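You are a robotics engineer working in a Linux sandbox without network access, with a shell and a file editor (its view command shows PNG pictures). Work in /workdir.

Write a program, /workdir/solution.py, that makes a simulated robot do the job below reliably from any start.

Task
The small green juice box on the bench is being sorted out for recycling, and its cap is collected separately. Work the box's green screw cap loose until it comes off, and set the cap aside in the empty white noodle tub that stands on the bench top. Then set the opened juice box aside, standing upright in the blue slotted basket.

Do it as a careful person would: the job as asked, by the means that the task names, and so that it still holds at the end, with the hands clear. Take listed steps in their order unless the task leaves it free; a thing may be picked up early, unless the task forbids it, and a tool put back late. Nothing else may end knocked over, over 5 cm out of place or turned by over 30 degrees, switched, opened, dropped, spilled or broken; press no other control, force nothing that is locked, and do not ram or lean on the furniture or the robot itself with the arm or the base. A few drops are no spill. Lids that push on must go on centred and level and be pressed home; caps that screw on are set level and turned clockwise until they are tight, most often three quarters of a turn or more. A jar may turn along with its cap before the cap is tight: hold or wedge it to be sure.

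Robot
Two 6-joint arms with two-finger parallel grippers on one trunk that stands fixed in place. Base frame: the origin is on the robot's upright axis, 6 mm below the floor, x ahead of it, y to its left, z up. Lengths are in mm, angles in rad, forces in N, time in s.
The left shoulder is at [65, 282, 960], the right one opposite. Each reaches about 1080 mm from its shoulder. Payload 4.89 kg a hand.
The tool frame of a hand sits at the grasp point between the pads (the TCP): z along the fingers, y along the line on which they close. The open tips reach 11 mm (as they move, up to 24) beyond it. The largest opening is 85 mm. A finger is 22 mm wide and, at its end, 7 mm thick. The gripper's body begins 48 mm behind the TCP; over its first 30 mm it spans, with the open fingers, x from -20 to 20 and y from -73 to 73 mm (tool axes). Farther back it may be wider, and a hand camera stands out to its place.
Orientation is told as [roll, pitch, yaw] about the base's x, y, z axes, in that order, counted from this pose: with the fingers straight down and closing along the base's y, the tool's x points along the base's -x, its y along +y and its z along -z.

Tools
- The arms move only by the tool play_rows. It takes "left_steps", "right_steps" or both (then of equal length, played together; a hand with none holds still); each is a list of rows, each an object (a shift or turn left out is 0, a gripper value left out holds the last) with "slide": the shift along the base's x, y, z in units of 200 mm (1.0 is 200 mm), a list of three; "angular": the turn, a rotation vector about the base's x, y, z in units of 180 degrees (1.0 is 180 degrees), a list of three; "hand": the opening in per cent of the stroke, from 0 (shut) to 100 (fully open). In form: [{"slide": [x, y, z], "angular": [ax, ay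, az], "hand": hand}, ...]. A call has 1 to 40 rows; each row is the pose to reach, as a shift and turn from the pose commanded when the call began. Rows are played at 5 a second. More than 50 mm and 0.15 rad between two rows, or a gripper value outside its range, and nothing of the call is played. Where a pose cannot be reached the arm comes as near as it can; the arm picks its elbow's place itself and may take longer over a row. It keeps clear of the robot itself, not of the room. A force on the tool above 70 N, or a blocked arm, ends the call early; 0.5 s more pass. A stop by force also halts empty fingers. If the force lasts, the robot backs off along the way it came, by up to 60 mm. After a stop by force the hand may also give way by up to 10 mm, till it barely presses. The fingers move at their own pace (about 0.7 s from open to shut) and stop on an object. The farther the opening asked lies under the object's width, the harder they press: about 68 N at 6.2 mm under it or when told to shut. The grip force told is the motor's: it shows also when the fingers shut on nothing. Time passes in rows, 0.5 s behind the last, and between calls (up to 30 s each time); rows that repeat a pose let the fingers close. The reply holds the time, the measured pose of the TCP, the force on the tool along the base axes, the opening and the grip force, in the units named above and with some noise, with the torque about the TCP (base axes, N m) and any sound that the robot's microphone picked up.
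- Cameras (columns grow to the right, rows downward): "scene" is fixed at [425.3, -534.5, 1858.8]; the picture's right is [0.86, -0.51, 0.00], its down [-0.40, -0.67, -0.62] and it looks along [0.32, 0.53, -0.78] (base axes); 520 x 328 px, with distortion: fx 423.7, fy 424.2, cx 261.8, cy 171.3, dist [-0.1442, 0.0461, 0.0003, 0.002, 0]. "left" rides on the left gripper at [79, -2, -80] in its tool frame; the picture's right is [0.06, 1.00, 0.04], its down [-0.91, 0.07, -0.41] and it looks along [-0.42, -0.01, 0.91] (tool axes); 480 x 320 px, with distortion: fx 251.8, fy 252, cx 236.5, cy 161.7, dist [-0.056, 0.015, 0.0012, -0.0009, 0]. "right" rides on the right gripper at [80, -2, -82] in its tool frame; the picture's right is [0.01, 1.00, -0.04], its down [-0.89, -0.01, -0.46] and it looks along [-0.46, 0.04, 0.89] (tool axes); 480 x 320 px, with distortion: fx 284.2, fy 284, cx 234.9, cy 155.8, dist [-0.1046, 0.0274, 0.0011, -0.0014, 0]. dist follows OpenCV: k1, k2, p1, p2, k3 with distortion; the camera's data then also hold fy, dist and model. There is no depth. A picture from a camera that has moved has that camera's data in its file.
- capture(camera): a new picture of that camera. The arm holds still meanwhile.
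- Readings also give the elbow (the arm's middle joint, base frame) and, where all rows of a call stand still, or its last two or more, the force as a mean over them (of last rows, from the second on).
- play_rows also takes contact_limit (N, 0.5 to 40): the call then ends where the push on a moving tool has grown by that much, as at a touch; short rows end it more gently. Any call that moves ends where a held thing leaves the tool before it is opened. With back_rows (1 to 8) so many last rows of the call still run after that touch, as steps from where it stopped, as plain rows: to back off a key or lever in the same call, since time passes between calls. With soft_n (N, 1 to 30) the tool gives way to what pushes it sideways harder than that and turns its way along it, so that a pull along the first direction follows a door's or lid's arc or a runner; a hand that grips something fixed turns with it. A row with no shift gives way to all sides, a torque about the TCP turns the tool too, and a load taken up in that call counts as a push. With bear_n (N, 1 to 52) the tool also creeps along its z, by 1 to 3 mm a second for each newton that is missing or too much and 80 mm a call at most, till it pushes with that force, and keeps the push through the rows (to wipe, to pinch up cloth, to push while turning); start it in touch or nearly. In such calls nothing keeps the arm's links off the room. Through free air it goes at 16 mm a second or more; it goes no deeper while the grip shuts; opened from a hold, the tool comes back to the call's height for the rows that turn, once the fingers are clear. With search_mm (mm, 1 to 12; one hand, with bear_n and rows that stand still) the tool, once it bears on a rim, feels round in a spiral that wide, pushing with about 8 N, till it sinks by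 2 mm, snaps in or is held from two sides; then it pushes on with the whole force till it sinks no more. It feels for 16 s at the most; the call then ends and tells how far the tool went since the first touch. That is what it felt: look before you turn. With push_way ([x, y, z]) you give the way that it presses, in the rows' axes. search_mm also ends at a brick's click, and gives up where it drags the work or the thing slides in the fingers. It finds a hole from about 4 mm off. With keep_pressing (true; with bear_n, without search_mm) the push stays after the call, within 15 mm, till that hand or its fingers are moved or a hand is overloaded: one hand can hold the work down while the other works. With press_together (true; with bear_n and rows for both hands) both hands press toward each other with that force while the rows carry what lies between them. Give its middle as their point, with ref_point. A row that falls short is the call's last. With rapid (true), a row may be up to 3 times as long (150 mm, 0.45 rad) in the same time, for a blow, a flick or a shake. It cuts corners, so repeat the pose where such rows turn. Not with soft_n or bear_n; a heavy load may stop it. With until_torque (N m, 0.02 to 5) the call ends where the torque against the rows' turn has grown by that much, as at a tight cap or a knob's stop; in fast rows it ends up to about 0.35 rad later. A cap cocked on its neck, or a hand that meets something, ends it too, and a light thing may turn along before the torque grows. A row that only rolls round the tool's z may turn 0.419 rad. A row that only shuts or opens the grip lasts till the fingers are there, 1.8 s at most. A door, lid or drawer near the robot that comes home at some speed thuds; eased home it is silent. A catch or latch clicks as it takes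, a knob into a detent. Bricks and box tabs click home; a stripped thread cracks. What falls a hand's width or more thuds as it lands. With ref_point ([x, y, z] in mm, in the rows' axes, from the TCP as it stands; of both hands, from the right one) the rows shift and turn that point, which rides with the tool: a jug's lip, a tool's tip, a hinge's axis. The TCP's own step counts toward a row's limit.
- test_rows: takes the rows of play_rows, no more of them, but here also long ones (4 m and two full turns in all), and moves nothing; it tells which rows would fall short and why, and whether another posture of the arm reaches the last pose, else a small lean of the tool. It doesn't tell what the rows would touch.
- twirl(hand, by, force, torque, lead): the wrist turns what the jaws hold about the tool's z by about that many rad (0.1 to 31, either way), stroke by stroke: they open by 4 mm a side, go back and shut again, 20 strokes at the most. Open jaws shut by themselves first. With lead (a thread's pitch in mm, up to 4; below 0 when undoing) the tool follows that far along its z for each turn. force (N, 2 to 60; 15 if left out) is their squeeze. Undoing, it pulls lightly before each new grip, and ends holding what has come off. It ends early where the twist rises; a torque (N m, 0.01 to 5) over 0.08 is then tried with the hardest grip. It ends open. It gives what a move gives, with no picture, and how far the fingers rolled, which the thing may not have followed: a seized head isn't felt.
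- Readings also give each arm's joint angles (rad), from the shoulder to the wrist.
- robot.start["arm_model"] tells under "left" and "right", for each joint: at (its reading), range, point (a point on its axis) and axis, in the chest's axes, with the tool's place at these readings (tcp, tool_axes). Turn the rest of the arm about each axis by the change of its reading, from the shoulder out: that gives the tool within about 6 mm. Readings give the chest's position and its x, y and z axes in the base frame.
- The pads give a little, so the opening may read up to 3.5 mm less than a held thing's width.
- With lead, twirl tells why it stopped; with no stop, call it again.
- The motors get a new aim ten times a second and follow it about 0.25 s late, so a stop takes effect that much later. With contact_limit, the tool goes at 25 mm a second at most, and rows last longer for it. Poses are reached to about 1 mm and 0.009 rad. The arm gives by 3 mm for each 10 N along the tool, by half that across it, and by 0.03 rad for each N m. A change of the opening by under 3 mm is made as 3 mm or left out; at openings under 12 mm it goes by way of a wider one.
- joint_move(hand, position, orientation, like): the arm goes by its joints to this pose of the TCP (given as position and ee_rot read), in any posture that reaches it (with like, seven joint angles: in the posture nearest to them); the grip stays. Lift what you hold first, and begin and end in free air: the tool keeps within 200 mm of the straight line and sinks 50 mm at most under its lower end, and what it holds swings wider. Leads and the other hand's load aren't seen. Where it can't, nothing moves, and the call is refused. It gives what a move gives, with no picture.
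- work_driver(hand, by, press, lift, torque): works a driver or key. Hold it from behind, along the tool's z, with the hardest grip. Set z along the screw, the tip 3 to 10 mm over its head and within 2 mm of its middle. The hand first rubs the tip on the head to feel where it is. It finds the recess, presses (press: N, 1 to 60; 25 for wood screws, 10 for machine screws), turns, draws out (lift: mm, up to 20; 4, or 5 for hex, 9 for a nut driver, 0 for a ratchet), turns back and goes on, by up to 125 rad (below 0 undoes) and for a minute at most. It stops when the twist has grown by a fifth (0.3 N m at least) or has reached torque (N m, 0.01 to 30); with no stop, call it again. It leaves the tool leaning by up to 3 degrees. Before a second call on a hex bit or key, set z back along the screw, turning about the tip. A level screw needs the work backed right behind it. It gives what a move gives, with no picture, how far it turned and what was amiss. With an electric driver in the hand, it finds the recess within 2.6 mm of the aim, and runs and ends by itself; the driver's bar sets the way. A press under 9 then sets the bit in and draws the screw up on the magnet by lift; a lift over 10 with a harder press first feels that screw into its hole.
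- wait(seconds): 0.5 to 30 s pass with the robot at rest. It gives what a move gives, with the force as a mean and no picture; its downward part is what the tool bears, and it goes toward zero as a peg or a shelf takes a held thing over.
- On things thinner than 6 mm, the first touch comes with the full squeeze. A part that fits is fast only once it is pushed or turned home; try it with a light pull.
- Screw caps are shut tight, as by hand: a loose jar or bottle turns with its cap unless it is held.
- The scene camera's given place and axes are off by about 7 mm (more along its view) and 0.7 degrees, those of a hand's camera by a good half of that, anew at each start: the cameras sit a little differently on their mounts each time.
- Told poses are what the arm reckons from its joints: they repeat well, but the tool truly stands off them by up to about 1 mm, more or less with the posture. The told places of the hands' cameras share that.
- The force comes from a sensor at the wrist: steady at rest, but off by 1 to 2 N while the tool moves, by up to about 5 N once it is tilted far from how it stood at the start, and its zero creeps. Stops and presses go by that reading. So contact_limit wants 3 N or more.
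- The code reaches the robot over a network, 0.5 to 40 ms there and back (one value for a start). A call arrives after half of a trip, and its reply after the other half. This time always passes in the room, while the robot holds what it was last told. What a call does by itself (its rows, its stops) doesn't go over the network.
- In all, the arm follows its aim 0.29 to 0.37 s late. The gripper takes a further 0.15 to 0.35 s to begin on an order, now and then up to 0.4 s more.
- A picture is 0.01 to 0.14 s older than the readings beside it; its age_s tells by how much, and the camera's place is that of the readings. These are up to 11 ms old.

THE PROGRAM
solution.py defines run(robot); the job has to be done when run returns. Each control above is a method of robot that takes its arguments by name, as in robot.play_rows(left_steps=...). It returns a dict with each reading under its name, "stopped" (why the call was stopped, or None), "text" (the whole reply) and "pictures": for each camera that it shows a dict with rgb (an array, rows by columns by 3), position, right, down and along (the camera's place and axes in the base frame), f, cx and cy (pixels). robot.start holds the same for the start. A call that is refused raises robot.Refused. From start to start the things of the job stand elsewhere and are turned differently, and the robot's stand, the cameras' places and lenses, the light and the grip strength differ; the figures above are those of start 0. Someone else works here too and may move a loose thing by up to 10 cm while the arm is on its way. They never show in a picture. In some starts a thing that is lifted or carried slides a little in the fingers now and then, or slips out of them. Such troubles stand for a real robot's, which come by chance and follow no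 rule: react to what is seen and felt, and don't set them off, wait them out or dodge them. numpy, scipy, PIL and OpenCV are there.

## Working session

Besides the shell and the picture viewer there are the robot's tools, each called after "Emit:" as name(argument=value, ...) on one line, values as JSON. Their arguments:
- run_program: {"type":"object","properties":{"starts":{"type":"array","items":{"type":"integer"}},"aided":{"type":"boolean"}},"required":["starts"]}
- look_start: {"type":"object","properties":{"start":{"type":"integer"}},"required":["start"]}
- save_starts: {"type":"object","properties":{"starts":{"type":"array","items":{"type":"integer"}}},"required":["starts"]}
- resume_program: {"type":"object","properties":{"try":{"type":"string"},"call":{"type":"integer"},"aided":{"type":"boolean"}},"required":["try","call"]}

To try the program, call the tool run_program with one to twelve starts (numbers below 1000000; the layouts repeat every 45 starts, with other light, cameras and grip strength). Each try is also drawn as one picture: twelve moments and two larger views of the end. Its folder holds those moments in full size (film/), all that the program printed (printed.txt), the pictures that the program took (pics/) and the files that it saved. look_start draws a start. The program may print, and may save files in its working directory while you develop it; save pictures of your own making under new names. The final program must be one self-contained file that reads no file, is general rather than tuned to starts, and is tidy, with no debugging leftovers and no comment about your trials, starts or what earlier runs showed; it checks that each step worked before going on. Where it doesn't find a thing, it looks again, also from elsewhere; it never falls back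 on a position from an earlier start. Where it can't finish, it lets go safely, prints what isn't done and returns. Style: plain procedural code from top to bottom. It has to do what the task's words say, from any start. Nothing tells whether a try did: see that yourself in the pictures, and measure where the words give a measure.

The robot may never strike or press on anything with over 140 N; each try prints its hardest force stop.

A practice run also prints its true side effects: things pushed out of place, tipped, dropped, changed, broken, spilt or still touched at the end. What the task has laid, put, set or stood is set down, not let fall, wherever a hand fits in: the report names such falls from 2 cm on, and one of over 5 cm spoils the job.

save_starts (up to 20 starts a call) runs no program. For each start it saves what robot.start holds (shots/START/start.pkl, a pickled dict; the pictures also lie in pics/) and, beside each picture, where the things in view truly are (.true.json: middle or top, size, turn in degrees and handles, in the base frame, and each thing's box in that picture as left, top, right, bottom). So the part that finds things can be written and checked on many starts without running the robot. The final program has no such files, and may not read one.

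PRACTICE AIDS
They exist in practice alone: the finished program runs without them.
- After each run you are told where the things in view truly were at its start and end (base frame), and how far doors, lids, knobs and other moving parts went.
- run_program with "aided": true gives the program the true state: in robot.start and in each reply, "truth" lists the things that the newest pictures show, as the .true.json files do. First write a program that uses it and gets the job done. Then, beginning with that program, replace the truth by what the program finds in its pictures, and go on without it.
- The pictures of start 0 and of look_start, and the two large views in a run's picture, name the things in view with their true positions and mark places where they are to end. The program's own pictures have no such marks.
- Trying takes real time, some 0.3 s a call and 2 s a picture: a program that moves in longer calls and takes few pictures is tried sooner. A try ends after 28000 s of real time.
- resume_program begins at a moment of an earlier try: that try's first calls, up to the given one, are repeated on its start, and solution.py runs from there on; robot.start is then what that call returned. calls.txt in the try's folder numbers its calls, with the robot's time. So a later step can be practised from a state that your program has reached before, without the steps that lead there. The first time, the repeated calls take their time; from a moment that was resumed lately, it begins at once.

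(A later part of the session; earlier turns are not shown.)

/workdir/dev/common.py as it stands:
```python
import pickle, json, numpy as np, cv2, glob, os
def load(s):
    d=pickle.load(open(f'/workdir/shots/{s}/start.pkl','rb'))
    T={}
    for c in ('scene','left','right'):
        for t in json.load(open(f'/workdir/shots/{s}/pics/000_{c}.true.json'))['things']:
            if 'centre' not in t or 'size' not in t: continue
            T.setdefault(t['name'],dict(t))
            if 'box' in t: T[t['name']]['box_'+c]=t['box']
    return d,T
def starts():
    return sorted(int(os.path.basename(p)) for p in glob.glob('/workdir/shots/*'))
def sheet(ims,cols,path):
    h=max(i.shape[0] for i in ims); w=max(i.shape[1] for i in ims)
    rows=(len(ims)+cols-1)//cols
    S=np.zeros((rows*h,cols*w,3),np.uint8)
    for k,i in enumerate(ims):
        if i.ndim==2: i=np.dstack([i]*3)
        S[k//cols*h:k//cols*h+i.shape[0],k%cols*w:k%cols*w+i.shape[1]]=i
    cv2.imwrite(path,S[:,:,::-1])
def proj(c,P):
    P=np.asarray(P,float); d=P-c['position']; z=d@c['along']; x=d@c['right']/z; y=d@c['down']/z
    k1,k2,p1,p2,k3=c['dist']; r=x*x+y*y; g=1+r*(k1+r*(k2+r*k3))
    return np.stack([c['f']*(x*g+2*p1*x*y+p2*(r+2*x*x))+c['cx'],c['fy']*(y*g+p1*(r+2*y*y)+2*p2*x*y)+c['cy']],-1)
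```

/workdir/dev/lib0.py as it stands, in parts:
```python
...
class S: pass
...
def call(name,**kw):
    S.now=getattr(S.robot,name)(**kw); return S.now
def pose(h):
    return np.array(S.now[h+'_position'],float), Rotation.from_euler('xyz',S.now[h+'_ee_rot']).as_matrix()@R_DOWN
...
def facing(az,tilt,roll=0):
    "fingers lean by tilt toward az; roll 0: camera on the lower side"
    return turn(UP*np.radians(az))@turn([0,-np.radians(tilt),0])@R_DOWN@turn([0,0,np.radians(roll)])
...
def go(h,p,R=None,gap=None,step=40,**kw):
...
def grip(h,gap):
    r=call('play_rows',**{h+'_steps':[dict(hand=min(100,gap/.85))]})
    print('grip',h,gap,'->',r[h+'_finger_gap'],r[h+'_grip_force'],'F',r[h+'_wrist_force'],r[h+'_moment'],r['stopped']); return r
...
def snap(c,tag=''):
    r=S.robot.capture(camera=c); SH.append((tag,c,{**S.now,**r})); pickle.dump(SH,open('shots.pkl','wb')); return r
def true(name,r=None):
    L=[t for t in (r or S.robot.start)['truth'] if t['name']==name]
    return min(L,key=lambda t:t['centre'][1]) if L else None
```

Emit:
run_program(starts=[2], aided=true)

```text
start 2: the program ran to its end; ended at 58 s after 21 calls; force stops 0; side effects: juice is still touched; juice/cap is still touched; picture: runs/006_start2/film.png
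truly, at the start (base frame, mm): juice box middle [747.0, -23.0, 813.0], turned -131.0 degrees; noodle tub middle [860.0, 170.0, 797.0], turned 81.0 degrees; lid middle [747.0, -23.0, 870.0], turned -131.0 degrees; waste basket middle [894.0, -217.0, 859.0], turned 9.0 degrees
truly, at the end (base frame, mm): juice box middle [746.0, -22.0, 813.0], turned -130.0 degrees; noodle tub middle [860.0, 170.0, 797.0], turned 81.0 degrees; lid middle [746.0, -22.0, 918.0], turned -170.0 degrees; waste basket middle [894.0, -217.0, 859.0], turned 9.0 degrees; paper ball middle [996.0, -49.0, 775.0], turned -53.0 degrees; orange peel middle [1075.0, -16.0, 761.0], turned 38.0 degrees; outer folded bag strip middle [1074.0, 152.0, 766.0], its own corners [[975.0, 223.0, 754.0], [962.0, 104.0, 754.0], [1069.0, 93.0, 755.0], [1081.0, 212.0, 755.0]], 37% lying open; bin bag roll middle [1094.0, 150.0, 773.0], turned -96.0 degrees; inner folded bag strip middle [1094.0, 150.0, 771.0], its own corners [[1082.0, 212.0, 755.0], [1069.0, 92.0, 755.0], [1091.0, 90.0, 755.0], [1103.0, 209.0, 755.0]], 15% lying open; paper ball middle [1012.0, -312.0, 774.0], turned -72.0 degrees
696.7 -80.8 848. ] err [ 0.2  0.  -0.7] [ 0.004 -0.005  0.   ] F [1.1, -2.8, -1.4] gap 85.1 0.0 pics []
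go right [743.5 -27.  811.7] err [ 0.  -0.4  0.6] [-0.004 -0.002  0.005] F [1.2, -3.0, -1.6] gap 85.1 0.1 pics []
grip right 44 -> 44.6 0.0 F [0.8, -2.3, -1.9] [0.32, -0.06, 0.22] None
grip right 41 -> 41.2 0.0 F [1.0, -2.5, -1.5] [0.31, -0.01, 0.26] None
grip right 38 -> 38.3 0.1 F [1.3, -2.9, -1.5] [0.34, -0.04, 0.27] None
grip right 35 -> 37.0 7.5 F [1.2, -2.7, -1.9] [0.37, -0.01, 0.29] None
go left [ 747.  -23. 1034.] err [ 0.2 -0.7  0.3] [0.    0.005 0.002] F [-0.3, -0.1, 0.0] gap 45.2 0.1 pics []
go left [747. -23. 914.] err [-0.4  0.2 -0.1] [-0.003 -0.004 -0.   ] F [0.4, -0.5, 0.2] gap 45.2 0.1 pics []
go left [747. -23. 889.] err [-0.1  0.3 -0.2] [ 0.005 -0.005 -0.   ] F [0.1, 0.0, 0.4] gap 45.2 0.1 pics []
time_s: 39.0
left_position: [746.0, -22.7, 891.0]
left_ee_rot: [0.002, 0.0, 1.765]
left_wrist_force: [-0.2, 0.0, -0.3]
left_mean force: [-0.03, 0.07, -0.24]
left_moment: [-0.04, -0.02, -0.02]
left_finger_gap: 39.9
left_grip_force: 0.0
left_joint angles: [0.408, 0.876, 0.0, 0.949, 1.824, 1.569, 2.173]
left_elbow: [357.1, 284.0, 1231.9]
right_position: [743.0, -27.2, 812.5]
right_ee_rot: [-0.004, -1.095, 0.859]
right_wrist_force: [1.0, -2.7, -1.4]
right_mean force: [0.74, -2.78, -1.29]
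right_moment: [0.3, -0.01, 0.28]
right_finger_gap: 36.3
right_grip_force: 11.8
right_joint angles: [0.173, 0.983, 0.0, 1.726, 3.693, 0.976, -0.358]
right_elbow: [406.9, -352.0, 1195.8]
 {'left_mean force': [-0.03, 0.07, -0.24], 'right_mean force': [0.74, -2.78, -1.29], 'fingers rolled': -3.002, 'strokes': 2} None 39.0 [746.0, -22.7, 891.0] [0.002, 0.0, 1.765] 39.9 0.0 36.3 11.8
{'name': 'lid', 'centre': [746.0, -22.0, 872.0], 'size': [27.0, 27.0, 11.0], 'yaw': 41.0, 'tilt': 0, 'foot_top_z': [867.0, 878.0]} {'name': 'juice box', 'centre': [746.0, -22.0, 813.0], 'size': [48.0, 38.0, 118.0], 'yaw': -130.0, 'tilt': 0, 'foot_top_z': [754.0, 872.0]}
 {'fingers rolled': -2.618, 'strokes': 2} it has come off its thread and is still held 55.9 [745.9, -22.8, 897.5] [0.004, 0.003, 2.281] 27.1 55.9 36.3 11.5
{'name': 'lid', 'centre': [746.0, -22.0, 879.0], 'size': [27.0, 27.0, 11.0], 'yaw': -170.0, 'tilt': 0, 'foot_top_z': [873.0, 884.0]} {'name': 'juice box', 'centre': [746.0, -22.0, 813.0], 'size': [48.0, 38.0, 118.0], 'yaw': -130.0, 'tilt': 0, 'foot_top_z': [754.0, 872.0]}
go left [745.9 -22.8 937.5] err [-0.2  0.5 -0.4] [0. 0. 0.] F [0.5, 0.4, -0.2] gap 27.1 55.5 pics []
```

View /workdir/runs/006_start2/film.png

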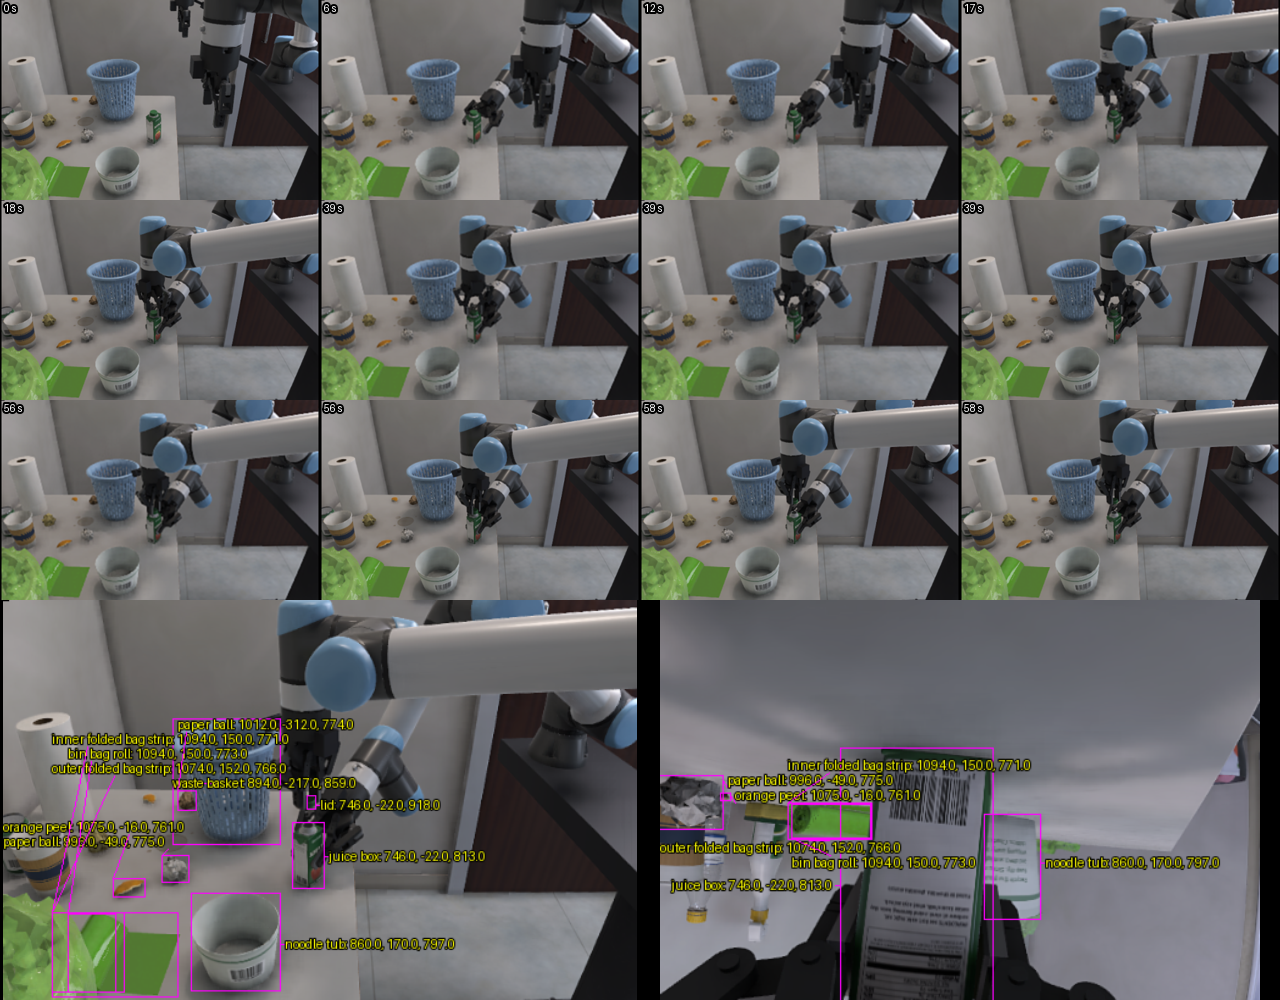

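```bash
cd /workdir; cat runs/006_start2/calls.txt | cut -c1-150 | tail -12; ls runs/006_start2/film
```

```text
10 15.6 s play_rows
11 17.0 s play_rows
12 18.3 s play_rows
13 18.3 s capture
14 18.3 s capture
15 39.0 s twirl
16 39.0 s capture
17 55.9 s twirl
18 55.9 s capture
19 58.1 s play_rows
20 58.2 s capture
21 58.2 s capture
00_0s.png
01_6s.png
02_12s.png
03_17s.png
04_18s.png
05_39s.png
06_39s.png
07_39s.png
08_56s.png
09_56s.png
10_58s.png
11_58s.png
```

```bash
cd /workdir/dev; cat > e3.py <<'E'
def run(robot):
    S.robot=robot; S.now=robot.start
    tub=np.array([860,170,754.]); foot=np.array([746,-22,754.])
    R=facing(0,0)
    go('left',foot+[0,0,230]); go('left',tub+[0,0,200],R); snap('left'); go('left',tub+[0,0,130],R); snap('left'); go('left',tub+[0,0,60],R,step=15)
    r=go('left',tub+[0,0,15],R,step=2,contact_limit=3); q=snap('scene'); print(true('lid',q),true('noodle tub',q)); snap('left')
    grip('left',31); q=snap('scene'); print(true('lid',q),true('noodle tub',q))
    go('left',tub+[0,0,150],R,step=15); q=snap('left'); print(true('lid',q),true('noodle tub',q))
    print(call('wait',seconds=1)['right_mean force'])
    p,R=pose('right'); go('right',p+[0,0,10]); print(call('wait',seconds=1)['right_mean force']); go('right',p-[0,0,5],step=2,contact_limit=3)
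    for g in (45,36,45,35,45,34,45,33,45,32): grip('right',g)
    grip('right',60); go('right',p-60*R[:,2])
E
cat lib0.py e3.py > ../solution.py
```

```text
(no output)
```

Emit:
resume_program(try="006_start2", call=19, aided=true)

```text
start 2: the program ran to its end; ended at 99 s after 29 calls; force stops 0; side effects: noodle tub was pushed out of place; juice/cap is still touched; noodle tub is still touched; juice/cap does not stay where it was left; picture: runs/007_start2/film.png
truly, at the start (base frame, mm): juice box middle [747.0, -23.0, 813.0], turned -131.0 degrees; noodle tub middle [860.0, 170.0, 797.0], turned 81.0 degrees; lid middle [747.0, -23.0, 870.0], turned -131.0 degrees; waste basket middle [894.0, -217.0, 859.0], turned 9.0 degrees
truly, at the end (base frame, mm): juice box middle [746.0, -22.0, 813.0], turned -130.0 degrees; noodle tub middle [860.0, 170.0, 910.0], turned 80.0 degrees; lid middle [860.0, 170.0, 884.0], turned 59.0 degrees; waste basket middle [894.0, -217.0, 859.0], turned 9.0 degrees; outer folded bag strip middle [1074.0, 152.0, 766.0], its own corners [[975.0, 223.0, 754.0], [962.0, 104.0, 754.0], [1069.0, 93.0, 755.0], [1081.0, 212.0, 755.0]], 37% lying open; bin bag roll middle [1094.0, 150.0, 773.0], turned -96.0 degrees; inner folded bag strip middle [1094.0, 150.0, 771.0], its own corners [[1082.0, 212.0, 755.0], [1069.0, 92.0, 755.0], [1091.0, 90.0, 755.0], [1103.0, 209.0, 755.0]], 15% lying open; paper ball middle [996.0, -49.0, 775.0], turned -53.0 degrees; green basket's bag middle [1096.0, 373.0, 893.0]; waste basket middle [1097.0, 371.0, 859.0], turned -6.0 degrees; orange peel middle [1075.0, -16.0, 761.0], turned 38.0 degrees; green basket's bag drawstring middle [1104.0, 377.0, 896.0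]; paper ball middle [1012.0, -312.0, 774.0], turned -72.0 degrees; paper cup middle [1218.0, -25.0, 814.0], turned 25.0 degrees; sponge middle [1270.0, 137.0, 771.0]
commanded pose now lies on the row's line, as far along as the tool got
go left [860. 170. 769.] err [ 0.6 -0.3 20.7] [-0.002 -0.002 -0.   ] F [0.7, -0.9, 0.4] gap 27.1 55.7 pics []
{'name': 'lid', 'centre': [861.0, 170.0, 771.0], 'size': [27.0, 27.0, 11.0], 'yaw': 59.0, 'tilt': 0, 'foot_top_z': [765.0, 776.0]} {'name': 'noodle tub', 'centre': [860.0, 170.0, 797.0], 'size': [124.0, 121.0, 85.0], 'yaw': 81.0, 'tilt': 0, 'foot_top_z': [754.0, 840.0]}
grip left 31 -> 27.1 0.0 F [0.2, -0.8, 0.6] [0.11, 0.06, 0.0] None
{'name': 'lid', 'centre': [861.0, 170.0, 771.0], 'size': [27.0, 27.0, 11.0], 'yaw': 59.0, 'tilt': 0, 'foot_top_z': [765.0, 776.0]} {'name': 'noodle tub', 'centre': [860.0, 170.0, 797.0], 'size': [124.0, 121.0, 85.0], 'yaw': 80.0, 'tilt': 0, 'foot_top_z': [754.0, 840.0]}
go left [860. 170. 904.] err [ 0.2 -0.2 -0.7] [0.    0.005 0.   ] F [0.4, -0.3, -1.0] gap 27.1 0.1 pics []
{'name': 'lid', 'centre': [860.0, 170.0, 884.0], 'size': [27.0, 27.0, 11.0], 'yaw': 59.0, 'tilt': 0, 'foot_top_z': [879.0, 890.0]} {'name': 'noodle tub', 'centre': [860.0, 170.0, 911.0], 'size': [124.0, 121.0, 85.0], 'yaw': 80.0, 'tilt': 0, 'foot_top_z': [867.0, 954.0]}
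[0.89, -2.8, -1.24]
go right [743.  -27.1 822.6] err [ 0.3  0.1 -0.3] [0.001 0.001 0.001] F [1.1, -2.8, -3.3] gap 36.3 11.6 pics []
[1.12, -3.05, -3.79]
STOP right stopped in row 8 (right hand): the force on the tool changed by as much as was asked; the commanded pose now lies on the row's line, as far along as the tool got
go right [743.  -27.1 807.6] err [-0.1  0.   4.8] [ 0.001 -0.002 -0.002] F [1.6, -2.7, -1.5] gap 36.3 11.4 pics []
grip right 45 -> 45.2 0.0 F [1.0, -2.6, -1.8] [0.33, -0.04, 0.26] None
grip right 36 -> 37.0 3.3 F [1.1, -2.8, -1.3] [0.32, 0.01, 0.27] None
grip right 45 -> 44.9 0.1 F [1.0, -2.7, -1.5] [0.31, -0.02, 0.26] None
grip right 35 -> 36.3 8.5 F [0.8, -2.8, -1.4] [0.29, 0.01, 0.26] None
grip right 45 -> 45.2 0.1 F [0.9, -2.7, -1.5] [0.3, -0.02, 0.26] None
grip right 34 -> 36.3 14.2 F [1.2, -2.9, -1.1] [0.29, -0.01, 0.31] None
grip right 45 -> 44.9 0.1 F [0.9, -2.4, -1.5] [0.29, -0.01, 0.23] None
grip right 33 -> 36.0 21.0 F [1.4, -2.6, -1.3] [0.35, -0.01, 0.29] None
grip right 45 -> 45.5 0.0 F [0.9, -3.1, -1.2] [0.3, 0.0, 0.29] None
grip right 32 -> 36.0 26.8 F [1.1, -2.7, -1.5] [0.3, 0.03, 0.27] None
grip right 60 -> 60.4 0.0 F [1.0, -2.9, -1.6] [0.33, -0.03, 0.29] None
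go right [708.  -67.3 840.1] err [-0.2  0.6  0.1] [ 0.002 -0.001 -0.001] F [1.3, -3.0, -1.7] gap 60.4 0.2 pics []
```

```bash
cd /workdir/dev; cat > p1_motion.py <<'E'
"""Unscrew the juice box's cap, lay the cap in the noodle tub, stand the box in the blue basket.

The right hand holds the box from the side while the left hand twirls the cap off. A box that
stands where the two hands cannot work on it is first carried to a free spot by its cap.
Lengths are in mm. A pose is a pair (position, rotation matrix) in the base frame.
"""
from itertools import product
from types import SimpleNamespace

import cv2
import numpy as np
from scipy import ndimage
from scipy.optimize import least_squares
from scipy.spatial.distance import cdist
from scipy.spatial.transform import Rotation

UP = np.array([0.0, 0.0, 1.0])
TOOL_DOWN = np.diag([-1.0, 1.0, -1.0])
SIDE = {"left": -1, "right": 1}
OTHER = {"left": "right", "right": "left"}
OPEN = 85.0
UPPER_ARM, FOREARM, WRIST_OFFSET, WRIST_LINK, TOOL_LENGTH = 425.0, 392.0, 134.0, 100.0, 242.0

# Usual sizes of the things. The cameras measure a scale for each.
BOX_LENGTH, BOX_WIDTH, BOX_SHOULDER = 45.0, 36.5, 106.0
FLANGE_RADIUS, FLANGE_TOP = 16.0, 108.0
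CAP_RADIUS, CAP_BOTTOM, CAP_TOP = 13.5, 110.5, 121.5
VESSELS = {
    "tub": SimpleNamespace(height=85.0, rim=61.0, foot=47.0, mouth=55.0, floor=44.0),
    "basket": SimpleNamespace(height=210.0, rim=103.5, foot=70.0, mouth=94.0, floor=66.0),
}


# ---------------------------------------------------------------- geometry

def unit(v):
    return v / np.maximum(np.linalg.norm(v, axis=-1, keepdims=True), 1e-9)


def turn(vector):
    return Rotation.from_rotvec(vector).as_matrix()


def turn_vector(matrix):
    return Rotation.from_matrix(matrix).as_rotvec()


def yawed(degrees):
    return turn(UP * np.radians(degrees))


def heading(v):
    return np.degrees(np.arctan2(v[1], v[0]))


def apart(a, b):
    """Distance between two points as seen from above."""
    return np.hypot(a[0] - b[0], a[1] - b[1])


def pointing(azimuth, lean, roll=0.0):
    """Tool axes with the fingers leaning toward an azimuth. At roll 0 the camera is below them."""
    return yawed(azimuth) @ turn([0, -np.radians(lean), 0]) @ TOOL_DOWN @ yawed(roll)


def shifted(pose, shift):
    return pose[0] + shift, pose[1]


def backed(pose, distance):
    return shifted(pose, -distance * pose[1][:, 2])


def carried(pose, old, new):
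    """Where a pose goes when it rides with a thing from the thing's old pose to its new one."""
    rotation = new[1] @ old[1].T
    return new[0] + rotation @ (pose[0] - old[0]), rotation @ pose[1]


def circle(radius, height, count=48):
    angle = np.arange(count) * 2 * np.pi / count
    return np.column_stack([radius * np.cos(angle), radius * np.sin(angle), np.full(count, height)])


# ---------------------------------------------------------------- the robot's shape and reach

def shoulder(hand):
    return np.array([60.0, -420.0 * SIDE[hand], 960.0])


def tip_reach(gap):
    """How far the finger tips stand out beyond the TCP at an opening."""
    return np.sqrt(57.15 ** 2 - (gap / 2 - 5.5) ** 2) - 33.0


def arm_postures(hand, poses):
    """For tool poses: the slack to the arm's limits, the last joint's angle, balls round the arm."""
    places, axes = np.array([p for p, _ in poses]), np.array([r for _, r in poses])
    side, tool_x, tool_z = SIDE[hand], axes[:, :, 0], axes[:, :, 2]
    wrist = places - TOOL_LENGTH * tool_z - shoulder(hand)
    pan = (np.arctan2(wrist[:, 1], wrist[:, 0])
           - side * np.arcsin(np.minimum(WRIST_OFFSET / np.hypot(wrist[:, 0], wrist[:, 1]), 1)))
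    ahead = np.column_stack([np.cos(pan), np.sin(pan), 0 * pan])
    across = np.column_stack([-np.sin(pan), np.cos(pan), 0 * pan])
    link = unit(np.cross(tool_z, across))
    end = wrist - WRIST_LINK * link - WRIST_OFFSET * side * across
    span = np.linalg.norm(end, axis=1)
    bend = np.arccos(np.clip((span ** 2 - UPPER_ARM ** 2 - FOREARM ** 2) / (2 * UPPER_ARM * FOREARM), -1, 1))
    lift = (np.arctan2((end * ahead).sum(1), end[:, 2])
            - np.arctan2(FOREARM * np.sin(bend), UPPER_ARM + FOREARM * np.cos(bend)))
    rise = np.arctan2(link[:, 2], (link * ahead).sum(1))
    roll = side * np.arctan2((np.cross(tool_x, link) * tool_z).sum(1), -(link * tool_x).sum(1))
    slack = np.min([UPPER_ARM + FOREARM - span, span - 330, 200 * (4.76 - lift - bend - rise),
                    200 * (rise + 0.7), 400 * (3.05 - abs(roll)),
                    300 * (0.97 - abs((tool_z * across).sum(1)))], axis=0)
    elbow = UPPER_ARM * (np.sin(lift)[:, None] * ahead + np.cos(lift)[:, None] * UP)
    balls = [wrist, wrist + 20 * link, wrist - 50 * link, wrist - 100 * link, wrist - 120 * link,
             end + 67 * side * across, end - 20 * side * across]
    balls += [end + share * (elbow - end) for share in (0, 0.15, 0.3, 0.45, 0.6, 0.8, 1)]
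    return slack, roll, np.stack(balls, axis=1) + shoulder(hand)


def hand_balls(gap):
    """Balls (x, y, z, radius) in the tool frame that cover fingers, body and camera."""
    half, tip = gap / 2, tip_reach(gap)
    joint, knuckle = np.array([half + 20, tip - 46]), np.array([53 + 0.1 * gap, -63 - 0.28 * gap])
    balls = [(0, 0, z, 38) for z in (-135, -165, -195)]
    balls += [(*point, 9) for point in circle(29, -113, 8)]
    balls += [(80, 0, -98, 22), (52, 0, -114, 10)]
    for s in (-1, 1):
        balls += [(x, s * (half + 6), tip - back, 7) for x in (-5, 5) for back in (7, 19, 31)]
        balls += [(x, s * joint[0], joint[1], 10) for x in (-6, 6)]
        balls += [(0, s * y, z, 9) for y, z in np.linspace(joint, knuckle, 4)[1:]]
        balls += [(0, s * 14, -68, 20), (0, s * 22, -88, 20), (-42, s * 8, -93, 13), (-42, s * 8, -111, 13)]
    return np.array(balls, float)


def robot_balls(hand, poses, tool_balls):
    """Centres and radii of the balls round an arm and its tool at each pose, and the arm's slack."""
    slack, _, arm = arm_postures(hand, poses)
    tool = np.array([p + tool_balls[:, :3] @ r.T for p, r in poses])
    radii = np.concatenate([np.full(arm.shape[1], 48.0), tool_balls[:, 3]])
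    return np.concatenate([arm, tool], axis=1), radii, slack


def box_balls(job, grasp):
    """Balls round the box in the frame of a tool that holds it."""
    foot, axes = job.box
    points = np.array(list(product((-12, 12), (-8, 8), np.linspace(9, 97, 6)))) * job.scale["box"]
    return np.column_stack([(foot + points @ axes.T - grasp[0]) @ grasp[1], np.full(len(points), 14.0)])


# ---------------------------------------------------------------- free room

def distance_to_vessel(job, name, points):
    """Distance to the wall of the tub or the basket, from inside or outside."""
    size, scale = VESSELS[name], job.scale[name]
    local = (points - job.place[name]) / scale
    radial, height = np.hypot(local[..., 0], local[..., 1]), local[..., 2]
    inner = np.interp(height, [0, size.height], [size.floor, size.mouth])
    outer = np.interp(height, [0, size.height - 25, size.height - 10], [size.foot, size.mouth, size.rim])
    beside = np.maximum(np.maximum(inner - radial, radial - outer), 0)
    return scale * np.hypot(beside, np.maximum(height - size.height, 0))


def distance_to_box(job, points):
    foot, axes = job.box
    half = np.array([BOX_LENGTH + 3, BOX_WIDTH + 2, CAP_TOP]) / 2 * job.scale["box"]
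    return np.linalg.norm(np.maximum(abs((points - foot) @ axes - UP * half[2]) - half, 0), axis=-1)


def room(job, hand, poses, gap, load=None, with_box=True, with_arm=True):
    """Free room at each pose: the least of the arm's slack and the distances to all things."""
    balls = hand_balls(gap)
    centres, radii, slack = robot_balls(hand, poses, balls if load is None else np.vstack([balls, load]))
    distances = [distance_to_vessel(job, name, centres) for name in job.place]
    if job.clutter is not None:
        cells = (centres - job.clutter.origin) / job.clutter.cell
        distances.append(ndimage.map_coordinates(job.clutter.distance, np.moveaxis(cells, -1, 0),
                                                 order=1, mode="nearest"))
    if with_box and load is None and job.box is not None:
        distances.append(distance_to_box(job, centres))
    if with_arm:
        other = OTHER[hand]
        theirs, their_radii, _ = robot_balls(other, [tool_pose(job, other)], hand_balls(opening(job, other)))
        between = cdist(centres.reshape(-1, 3), theirs[0]) - their_radii
        distances.append(between.min(axis=1).reshape(centres.shape[:2]))
    free = np.minimum(slack, (np.min(distances, axis=0) - radii).min(axis=1))
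    if job.bench is None:
        return free
    own = len(radii) - (0 if load is None else len(load))
    return np.minimum(free, 5 * (centres[:, :own, 2] - radii[:own] - job.bench).min(axis=1))


def line(hand, start, goal, step=15.0, turn_step=0.1):
    """Poses after start up to goal, turning the way that the last joint's range allows."""
    (p0, r0), (p1, r1) = start, goal
    normal = np.cross(r0[:, 2], r1[:, 2])
    swing = unit(normal) * np.arctan2(np.linalg.norm(normal), r0[:, 2] @ r1[:, 2])
    twist = turn_vector((turn(swing) @ r0).T @ r1)[2]
    rolls = arm_postures(hand, [start, goal])[1]
    laps = round((SIDE[hand] * (rolls[1] - rolls[0]) - twist) / (2 * np.pi))
    swing, twist = (swing, twist + 2 * np.pi * laps) if laps else (turn_vector(r1 @ r0.T), 0.0)
    count = int(max(np.linalg.norm(p1 - p0) / step, np.hypot(np.linalg.norm(swing), twist) / turn_step)) + 1
    shares = np.arange(1, count + 1)[:, None] / count
    return list(zip(p0 + shares * (p1 - p0), turn(shares * swing) @ r0 @ turn(shares * UP * twist)))


def find_route(job, hand, start, goal, gap, load=None, margin=20.0, level=False):
    """Corner poses of a short free way to a goal, or None. With level, the load is never tilted."""
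    def free(poses):
        places = np.array([p for p, _ in poses])
        needed = np.min([np.full(len(poses), margin)] + [
            at_end - 2 + 0.08 * np.maximum(np.linalg.norm(places - end[0], axis=1) - 40, 0)
            for end, at_end in zip((start, goal), at_ends)], axis=0)
        upright = not level or all((r @ start[1][2])[2] > 0.995 for _, r in poses)
        return upright and bool(np.all(room(job, hand, poses, gap, load) >= needed))

    def corners(end):
        back = unit((shoulder(hand) - end[0]) * [1, 1, 0])
        shifts = [UP * rise + back * pull for rise in (0, 40, 90, 150, 220, 300) for pull in (0, 50, 120, 250)]
        shifts += [-distance * end[1][:, 2] for distance in (60, 130, 220)]
        return [shifted(end, shift) for shift in shifts if free(line(hand, end, shifted(end, shift)))]

    def length(pair):
        return np.linalg.norm(np.diff([start[0], pair[0][0], pair[1][0], goal[0]], axis=0), axis=1).sum()

    at_ends = room(job, hand, [start, goal], gap, load)
    if free(line(hand, start, goal)):
        return [goal]
    for first, second in sorted(product(corners(start), corners(goal)), key=length):
        if free(line(hand, first, second)):
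            return [first, second, goal]
    return None


# ---------------------------------------------------------------- moving

def tool_pose(job, hand):
    axes = Rotation.from_euler("xyz", job.now[hand + "_ee_rot"]).as_matrix() @ TOOL_DOWN
    return np.array(job.now[hand + "_position"], float), axes


def opening(job, hand):
    return job.now[hand + "_finger_gap"]


def squeeze(job, hand):
    return job.now[hand + "_grip_force"]


def play(job, hand, poses, **options):
    """Play poses as rows. Returns why the arm stopped early, or None."""
    origin = tool_pose(job, hand)
    while poses:
        rows = []
        for place, axes in poses[:40]:
            angular = turn_vector(axes @ origin[1].T) / np.pi
            if np.linalg.norm(angular) > 0.9:
                break
            rows.append({"slide": ((place - origin[0]) / 200).tolist(), "angular": angular.tolist()})
        job.now = job.robot.play_rows(**{hand + "_steps": rows}, **options)
        if job.now["stopped"]:
            return job.now["stopped"]
        origin, poses = poses[len(rows) - 1], poses[len(rows):]
    return None


def slide(job, hand, goal, step=12.0, **options):
    """Go straight to a pose. Returns why the arm stopped early, or None."""
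    return play(job, hand, line(hand, tool_pose(job, hand), goal, step), **options)


def travel(job, hand, goal, load=None, level=False):
    """Go to a pose round all known things, more slowly with a load. True if the hand got there."""
    start = tool_pose(job, hand)
    for margin in (25.0, 15.0, 7.0):
        route = find_route(job, hand, start, goal, opening(job, hand), load, margin, level)
        if route:
            pace = (22.0, 0.08) if job.holding[hand] else (42.0, 0.13)
            poses = [pose for a, b in zip([start] + route, route) for pose in line(hand, a, b, *pace)]
            return not play(job, hand, poses) and np.linalg.norm(tool_pose(job, hand)[0] - goal[0]) < 5
    return False


def set_opening(job, hand, gap):
    row = {"hand": float(np.clip(100 * gap / OPEN, 0, 100))}
    job.now = job.robot.play_rows(**{hand + "_steps": [row]})


def close_on(job, hand, width, force):
    """Close on a thing of about this width, a little at a time, till the squeeze is near force."""
    gap = width - 1.0
    while gap > width - 14:
        set_opening(job, hand, gap)
        if squeeze(job, hand) >= force:
            return abs(opening(job, hand) - width) < 6
        gap -= 3.0
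    return False


def rest_pose(job, hand):
    return np.array([540.0, -380.0 * SIDE[hand], job.bench + 340]), TOOL_DOWN


def rest(job, hand):
    if np.linalg.norm(tool_pose(job, hand)[0] - rest_pose(job, hand)[0]) > 10:
        travel(job, hand, rest_pose(job, hand))
E
cat > p3_plan.py <<'E'


# ---------------------------------------------------------------- choosing grasps

def box_sides(job, box):
    """The four ways to come at a standing box: (azimuth, width between the fingers), broad faces first."""
    yaw, scale = heading(box[1][:, 0]), job.scale["box"]
    return [(yaw + angle, width * scale)
            for angle, width in ((0, BOX_WIDTH), (180, BOX_WIDTH), (90, BOX_LENGTH), (270, BOX_LENGTH))]


def plan_hold(job, box, margin):
    """The right hand's low grasp from the side that leaves the cap free: (pose, width) or None."""
    for azimuth, width in box_sides(job, box):
        grasp = backed((box[0] + UP * 53, pointing(azimuth, 62)), 12)
        way = [backed(grasp, distance) for distance in (0, 25, 50, 75)]
        if room(job, "right", way, width + 30, with_box=False, with_arm=False).min() >= margin:
            return grasp, width
    return None


def cap_grasp(job, box, axes):
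    """The pose with these axes in which the pads cover the cap and stay clear of the carton."""
    lean = np.arccos(np.clip(-axes[2, 2], -1, 1))
    low_side = -np.sign(axes[2, 0]) * axes[:, 0]
    toward_corner = 9.0 * min(1.0, lean / 0.8)
    height = CAP_BOTTOM * job.scale["box"] + 1.5 + (9.0 - toward_corner) * np.sin(lean)
    return box[0] + UP * height - toward_corner * low_side - tip_reach(2 * CAP_RADIUS) * axes[:, 2], axes


def can_twirl(job, box, margin):
    toward = heading(box[0] - shoulder("left")) + 10
    sweep = [cap_grasp(job, box, pointing(toward + angle, 0)) for angle in range(-150, 151, 30)]
    sweep.append(backed(sweep[5], 50))
    return room(job, "left", sweep, 42, with_box=False, with_arm=False).min() >= margin


def plan_landing(job, box, grasp, width):
    """The roomiest way to stand a held box in the basket: (room, pose over the rim, pose at the floor)."""
    centre, load = job.place["basket"], box_balls(job, carried(grasp, box, job.box))
    outward = heading(centre - shoulder("right"))
    height = VESSELS["basket"].height * job.scale["basket"] + 28
    own_roll = arm_postures("right", [grasp])[1][0]
    best = (-np.inf, None, None)
    for azimuth, offset in product(outward + np.array([-35, -22, 5, 18, 35]), (0, 8, 16, 22)):
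        ahead = yawed(azimuth)[:, 0]
        swivel = (azimuth - heading(grasp[1][:, 2]) + 180) % 360 - 180
        floor = carried(grasp, box, (centre + offset * ahead + UP * 4, yawed(swivel) @ box[1]))
        if abs(arm_postures("right", [floor])[1][0] - own_roll + np.radians(swivel)) > np.pi:
            continue
        if room(job, "right", [floor], width + 12, load, with_arm=False)[0] <= best[0]:
            continue
        for pull in (0, 25, 50):
            over = shifted(floor, UP * height - pull * ahead)
            free = room(job, "right", [over] + line("right", over, floor), width + 12, load, with_arm=False).min()
            if free > best[0] + 0.5:
                best = (free, over, floor)
    return best


def plan_lift(job, box, margin):
    """The right hand's grasp from above with which the box fits into the basket: (pose, width) or None."""
    options = []
    for (azimuth, width), lean in product(box_sides(job, box), (12, 17, 22, 27)):
        grasp = box[0] + UP * (BOX_SHOULDER * job.scale["box"] - 14), pointing(azimuth, lean, 180)
        grasp = shifted(grasp, -2 * yawed(azimuth)[:, 0])
        way = [backed(grasp, distance) for distance in (0, 30, 60, 90)] + [shifted(grasp, UP * 40)]
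        if room(job, "right", way, width + 24, with_box=False, with_arm=False).min() >= margin:
            options.append((min(plan_landing(job, box, grasp, width)[0], 14) - 0.3 * (width - BOX_WIDTH), grasp, width))
    if not options:
        return None
    merit, grasp, width = max(options, key=lambda option: option[0])
    return (grasp, width) if merit > 0 else None


def workable(job, box, margin):
    """Whether a box standing so can be held, unscrewed and then lifted into the basket."""
    return bool(can_twirl(job, box, margin) and plan_hold(job, box, margin) and plan_lift(job, box, margin))


def cap_grasp_options(job):
    """Ways to pick the closed box up by its cap, best first: (hand, pose)."""
    options = []
    for hand, lean, roll in product(SIDE, (0, 10, 20, 30, 40, 50, 60), (0, 180)):
        outward = heading(job.box[0] - shoulder(hand))
        for angle in range(-180, 180, 10):
            grasp = cap_grasp(job, job.box, pointing(outward + angle, lean, roll))
            way = [grasp, backed(grasp, 25), backed(grasp, 50), shifted(grasp, UP * 15)]
            free = room(job, hand, way, 45, with_box=False, with_arm=False).min()
            if free > 3:
                twist = abs(arm_postures(hand, [grasp])[1][0])
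                options.append((min(free, 22) - 0.2 * lean - 0.7 * twist, hand, grasp))
    return [option[1:] for option in sorted(options, key=lambda option: -option[0])]


def free_spots(job):
    """Places on the bare bench, well inside its edge, nearest to the box first."""
    spots = np.array([(np.polyval(job.edge, y) + depth, y, job.box[0][2])
                      for depth in range(60, 261, 25) for y in range(-150, 301, 25)])
    cells = (spots + UP * 20 - job.clutter.origin) / job.clutter.cell
    clear = ndimage.map_coordinates(job.clutter.distance, cells.T, order=1, mode="nearest") > 60
    for name, distance in (("tub", 135), ("basket", 215)):
        clear &= np.linalg.norm((spots - job.place[name])[:, :2], axis=1) > distance
    clear &= spots[:, 1] > job.place["basket"][1]
    return sorted(spots[clear], key=lambda spot: apart(spot, job.box[0]))


def plan_move(job):
    """How to carry the box by its cap to where it can be opened: (hand, grasp, new box pose) or None."""
    grasps = cap_grasp_options(job)
    if not grasps:
        return None
    for margin, choice in ((24, 6), (17, 40)):
        for spot, swivel in product(free_spots(job), (0, 25, -25, 50, -50, 80, -80)):
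            box = spot, yawed(swivel) @ job.box[1]
            if not workable(job, box, margin):
                continue
            for hand, grasp in grasps[:choice]:
                release = carried(grasp, job.box, box)
                rolls = arm_postures(hand, [grasp, release])[1]
                way = [release, backed(release, 50), shifted(release, UP * 25)]
                if (abs(rolls[1] - rolls[0]) < 2.6
                        and room(job, hand, way, 45, with_box=False, with_arm=False).min() >= 12):
                    return hand, grasp, box
    return None
E
cat > mock.py <<'E'
import time
exec(open('p1_motion.py').read()+open('p3_plan.py').read())
from common import load,starts,json
def truth(s):
    T={}
    for c in ('scene','left','right'):
        for t in json.load(open(f'/workdir/shots/{s}/pics/000_{c}.true.json'))['things']:
            if t['name']=='blue waste basket': T['basket']=t['top']
            if t['name']=='juice box': T['box']=t
            if t['name']=='noodle tub': T['tub']=t['centre']
    return T
def mk(s):
    d,_=load(s); T=truth(s); z=T['box']['foot_top_z'][0]
    if 'basket' not in T:
        if 'waste basket' not in _: return None
        T['basket']=_['waste basket']['centre']
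    job=SimpleNamespace(now=d,bench=z,place={'tub':np.array([*T['tub'][:2],z]),'basket':np.array([*T['basket'][:2],z])},scale=dict(box=1,tub=1,basket=1),
        box=(np.array([*T['box']['centre'][:2],z]),yawed(T['box']['yaw'])),edge=[0,660.],clutter=SimpleNamespace(origin=np.zeros(3),cell=10,distance=np.full((2,2,2),500.)))
    return job
if __name__=='__main__':
  for s in starts():
    job=mk(s); t=time.time()
    if job is None: print(s,'no basket'); continue
    box=job.box; msg='in place'
    if not workable(job,box,10):
        m=plan_move(job)
        if not m: print(s,'NO MOVE',len(cap_grasp_options(job))); continue
        hand,g,box=m; rel=carried(g,job.box,box)
        rt=None
        for mg in (25,15,7):
            rt=find_route(job,hand,shifted(g,UP*15),shifted(rel,UP*15),27,box_balls(job,g),mg,True)
            if rt: break
        msg=f"move {hand} lean {np.degrees(np.arccos(-g[1][2,2])):.0f} room {room(job,hand,[g],45,with_box=False)[0]:.0f} by {apart(box[0],job.box[0]):.0f} to {box[0][:2]} route {mg} {rt and [round(r[0][2]-g[0][2]) for r in rt]}"
    h,w=plan_hold(job,box,10); g,w2=plan_lift(job,box,10); L=plan_landing(job,box,g,w2)
    job.box=box
    for mg in (25,15,7):
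        rt=find_route(job,'right',shifted(g,UP*30),L[1],w2,box_balls(job,g),mg,True)
        if rt: break
    print(s,msg,f"| hold az {heading(h[1][:,2]):.0f} w {w} | lift az {heading(g[1][:,2]):.0f} lean {np.degrees(np.arccos(-g[1][2,2])):.0f} w {w2} room {L[0]:.0f} route {mg if rt else None}",f'{time.time()-t:.1f}s')
E
python3 mock.py
```

```text
0 move left lean 0 room 57 by 9 to [820. 200.] route 25 [15] | hold az 47 w 45.0 | lift az 47 lean 22 w 45.0 room 14 route 25 0.6s
1 in place | hold az -57 w 36.5 | lift az 123 lean 22 w 36.5 room 15 route 25 0.4s
2 in place | hold az 49 w 36.5 | lift az 49 lean 22 w 36.5 room 15 route 25 0.5s
3 in place | hold az 63 w 36.5 | lift az 63 lean 22 w 36.5 room 8 route 25 0.5s
4 move left lean 0 room 54 by 191 to [745. 125.] route 25 [105, 145, 15] | hold az -1 w 36.5 | lift az -1 lean 22 w 36.5 room 15 route 25 1.1s
5 move left lean 0 room 34 by 45 to [845. 125.] route 25 [15] | hold az -6 w 45.0 | lift az 84 lean 22 w 36.5 room 14 route 25 0.7s
6 move left lean 0 room 140 by 29 to [770. 275.] route 25 [15] | hold az 53 w 45.0 | lift az 53 lean 27 w 45.0 room 6 route 25 0.8s
7 in place | hold az -16 w 45.0 | lift az 74 lean 22 w 36.5 room 15 route 25 0.3s
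8 move right lean 10 room 34 by 111 to [720.  50.] route 25 [15] | hold az -60 w 36.5 | lift az -60 lean 22 w 36.5 room 15 route 25 0.7s
9 move left lean 20 room 36 by 115 to [745.  50.] route 25 [15] | hold az -30 w 36.5 | lift az -30 lean 22 w 36.5 room 15 route 25 0.7s
10 move left lean 0 room 107 by 15 to [820. 225.] route 25 [15] | hold az 49 w 36.5 | lift az 49 lean 27 w 36.5 room 8 route 25 0.6s
11 move left lean 0 room 90 by 126 to [820. 175.] route 25 [15] | hold az 49 w 36.5 | lift az 49 lean 22 w 36.5 room 15 route 25 0.9s
12 move left lean 10 room 29 by 69 to [720.  75.] route 25 [15] | hold az 18 w 36.5 | lift az 18 lean 22 w 36.5 room 15 route 25 0.8s
13 NO MOVE 0
14 move left lean 0 room 94 by 7 to [820. 200.] route 25 [15] | hold az 12 w 36.5 | lift az 12 lean 22 w 36.5 room 15 route 25 0.6s
15 in place | hold az 5 w 36.5 | lift az 5 lean 22 w 36.5 room 15 route 25 0.4s
16 move left lean 10 room 21 by 96 to [795. 225.] route 25 [15] | hold az 44 w 36.5 | lift az 44 lean 22 w 36.5 room 15 route 25 0.6s
17 move left lean 0 room 43 by 65 to [770.  75.] route 25 [15] | hold az -43 w 36.5 | lift az -43 lean 22 w 36.5 room 15 route 25 0.7s
18 move left lean 30 room 47 by 254 to [770. 225.] route 25 [15] | hold az 25 w 36.5 | lift az 25 lean 22 w 36.5 room 15 route 25 0.9s
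19 move left lean 0 room 140 by 26 to [720. 225.] route 25 [15] | hold az 64 w 36.5 | lift az 64 lean 22 w 36.5 room 15 route 25 0.7s
20 NO MOVE 542
21 move left lean 0 room 120 by 30 to [795. 250.] route 25 [15] | hold az 54 w 36.5 | lift az 54 lean 27 w 36.5 room 8 route 25 0.7s
22 move left lean 0 room 140 by 9 to [720. 250.] route 25 [15] | hold az 65 w 36.5 | lift az 65 lean 22 w 36.5 room 8 route 25 0.7s
23 move left lean 20 room 27 by 87 to [870. 150.] route 25 [15] | hold az 48 w 45.0 | lift az 48 lean 22 w 45.0 room 14 route 25 0.6s
24 move left lean 0 room 45 by 48 to [795. 250.] route 25 [15] | hold az 50 w 36.5 | lift az 50 lean 27 w 36.5 room 8 route 25 0.7s
25 move left lean 0 room 60 by 40 to [795. 250.] route 25 [15] | hold az 53 w 45.0 | lift az 53 lean 27 w 45.0 room 8 route 25 0.7s
26 move left lean 20 room 36 by 80 to [745.   0.] route 25 [15] | hold az 39 w 36.5 | lift az 39 lean 27 w 36.5 room 0 route 25 1.6s
27 move left lean 0 room 55 by 5 to [820.  75.] route 25 [15] | hold az 50 w 36.5 | lift az 50 lean 22 w 36.5 room 15 route 25 0.7s
28 no basket
29 move right lean 20 room 33 by 72 to [720. -75.] route 25 [15] | hold az 82 w 36.5 | lift az 82 lean 22 w 36.5 room 15 route 25 0.9s
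30 no basket
31 no basket
32 in place | hold az 81 w 36.5 | lift az 81 lean 22 w 36.5 room 15 route 25 0.4s
33 no basket
34 move right lean 10 room 31 by 131 to [720. -25.] route 25 [15] | hold az 20 w 36.5 | lift az -160 lean 12 w 36.5 room 12 route 25 0.8s
```

```bash
cd /workdir/dev; for s in 24 28 30; do python3 -c "
import json
for t in json.load(open('/workdir/shots/$s/pics/000_scene.true.json'))['things']:
    if 'bask' in t['name']: print($s,t)"; done
cat > c.py <<'E'
from mock import *
job=mk(20)
for x in range(680,900,25):
    s=''
    for y in range(-150,400,25):
        b=(np.array([x,y,job.bench]),np.eye(3))
        tw=can_twirl(job,b,12); h=[a for a in range(0,180,10) if plan_hold(job,(b[0],yawed(a)),12)]
        l=tw and any(plan_lift(job,(b[0],yawed(a)),12) for a in h)
        s+=('T' if tw else '.')+('H' if h else '.')+('L' if l else '.')+' '
    print(x,s)
job=mk(13)
res=[]
for lean,roll,az in product(range(20,80,5),(0,180,90,-90,45,-45,135,-135),range(-90,120,5)):
    g=cap_grasp(job,job.box,pointing(az,lean,roll)); res.append((room(job,'right',[g],40,with_box=False,with_arm=False)[0],lean,roll,az,arm_postures('right',[g])[0][0]))
for r in sorted(res)[::-1][:12]: print(np.round(r,1))
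E
python3 c.py
```

```text
24 {'name': 'blue waste basket', 'top': [930.0, -110.0, 767.0], 'size': [92.0, 92.0], 'yaw': 7.0}
680 THL THL .H. .H. .H. .H. .H. .H. .H. THL THL THL THL THL THL THL T.. T.. T.. T.. T.. TH. 
705 THL .H. .H. .H. .H. .H. .H. .H. .H. .H. .H. .H. THL THL THL T.. T.. T.. T.. T.. T.. T.. 
730 .H. .H. .H. .H. .H. .H. .H. .H. .H. .H. .H. .H. .H. THL T.. T.. T.. T.. T.. T.. T.. T.. 
755 .H. .H. .H. .H. .H. .H. .H. .H. .H. .H. .H. .H. .H. TH. T.. T.. T.. T.. T.. T.. T.. T.. 
780 .H. .H. .H. .H. .H. ... ... .H. .H. .H. .H. .H. .H. ... T.. T.. T.. T.. T.. T.. T.. T.. 
805 .H. .H. .H. .H. ... ... ... ... ... .H. .H. .H. .H. ... T.. T.. T.. T.. T.. T.. T.. T.. 
830 .H. .H. .H. ... ... ... ... ... ... ... ... ... .H. ... T.. T.. T.. T.. T.. T.. T.. T.. 
855 .H. .H. .H. ... ... ... ... ... ... ... ... ... .H. ... ... T.. T.. T.. T.. T.. T.. T.. 
880 .H. .H. .H. ... ... ... ... ... ... ... ... ... .H. .H. ... T.. T.. T.. T.. T.. T.. T.. 
[-2.  70.  90.  60.  13.8]
[-2.6 65.  90.  60.  19.4]
[-2.8 65.  90.  70.  -2.5]
[-3.1 55.  90.  65.   6.9]
[ -3.3  60.  135.   75.   -3.3]
[-5.3 75.  90.  60.   3.4]
[-6.1 60.  90.  65.   9.5]
[-6.3 60.  90.  70.  -2.6]
[-6.4 70.  90.  70.  -6.4]
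[ -6.6  70.  -45.   75.   -3.1]
[-6.8 35.  90.  55.  -6.8]
[ -6.9  75.  -90.   75.   -6.9]
```

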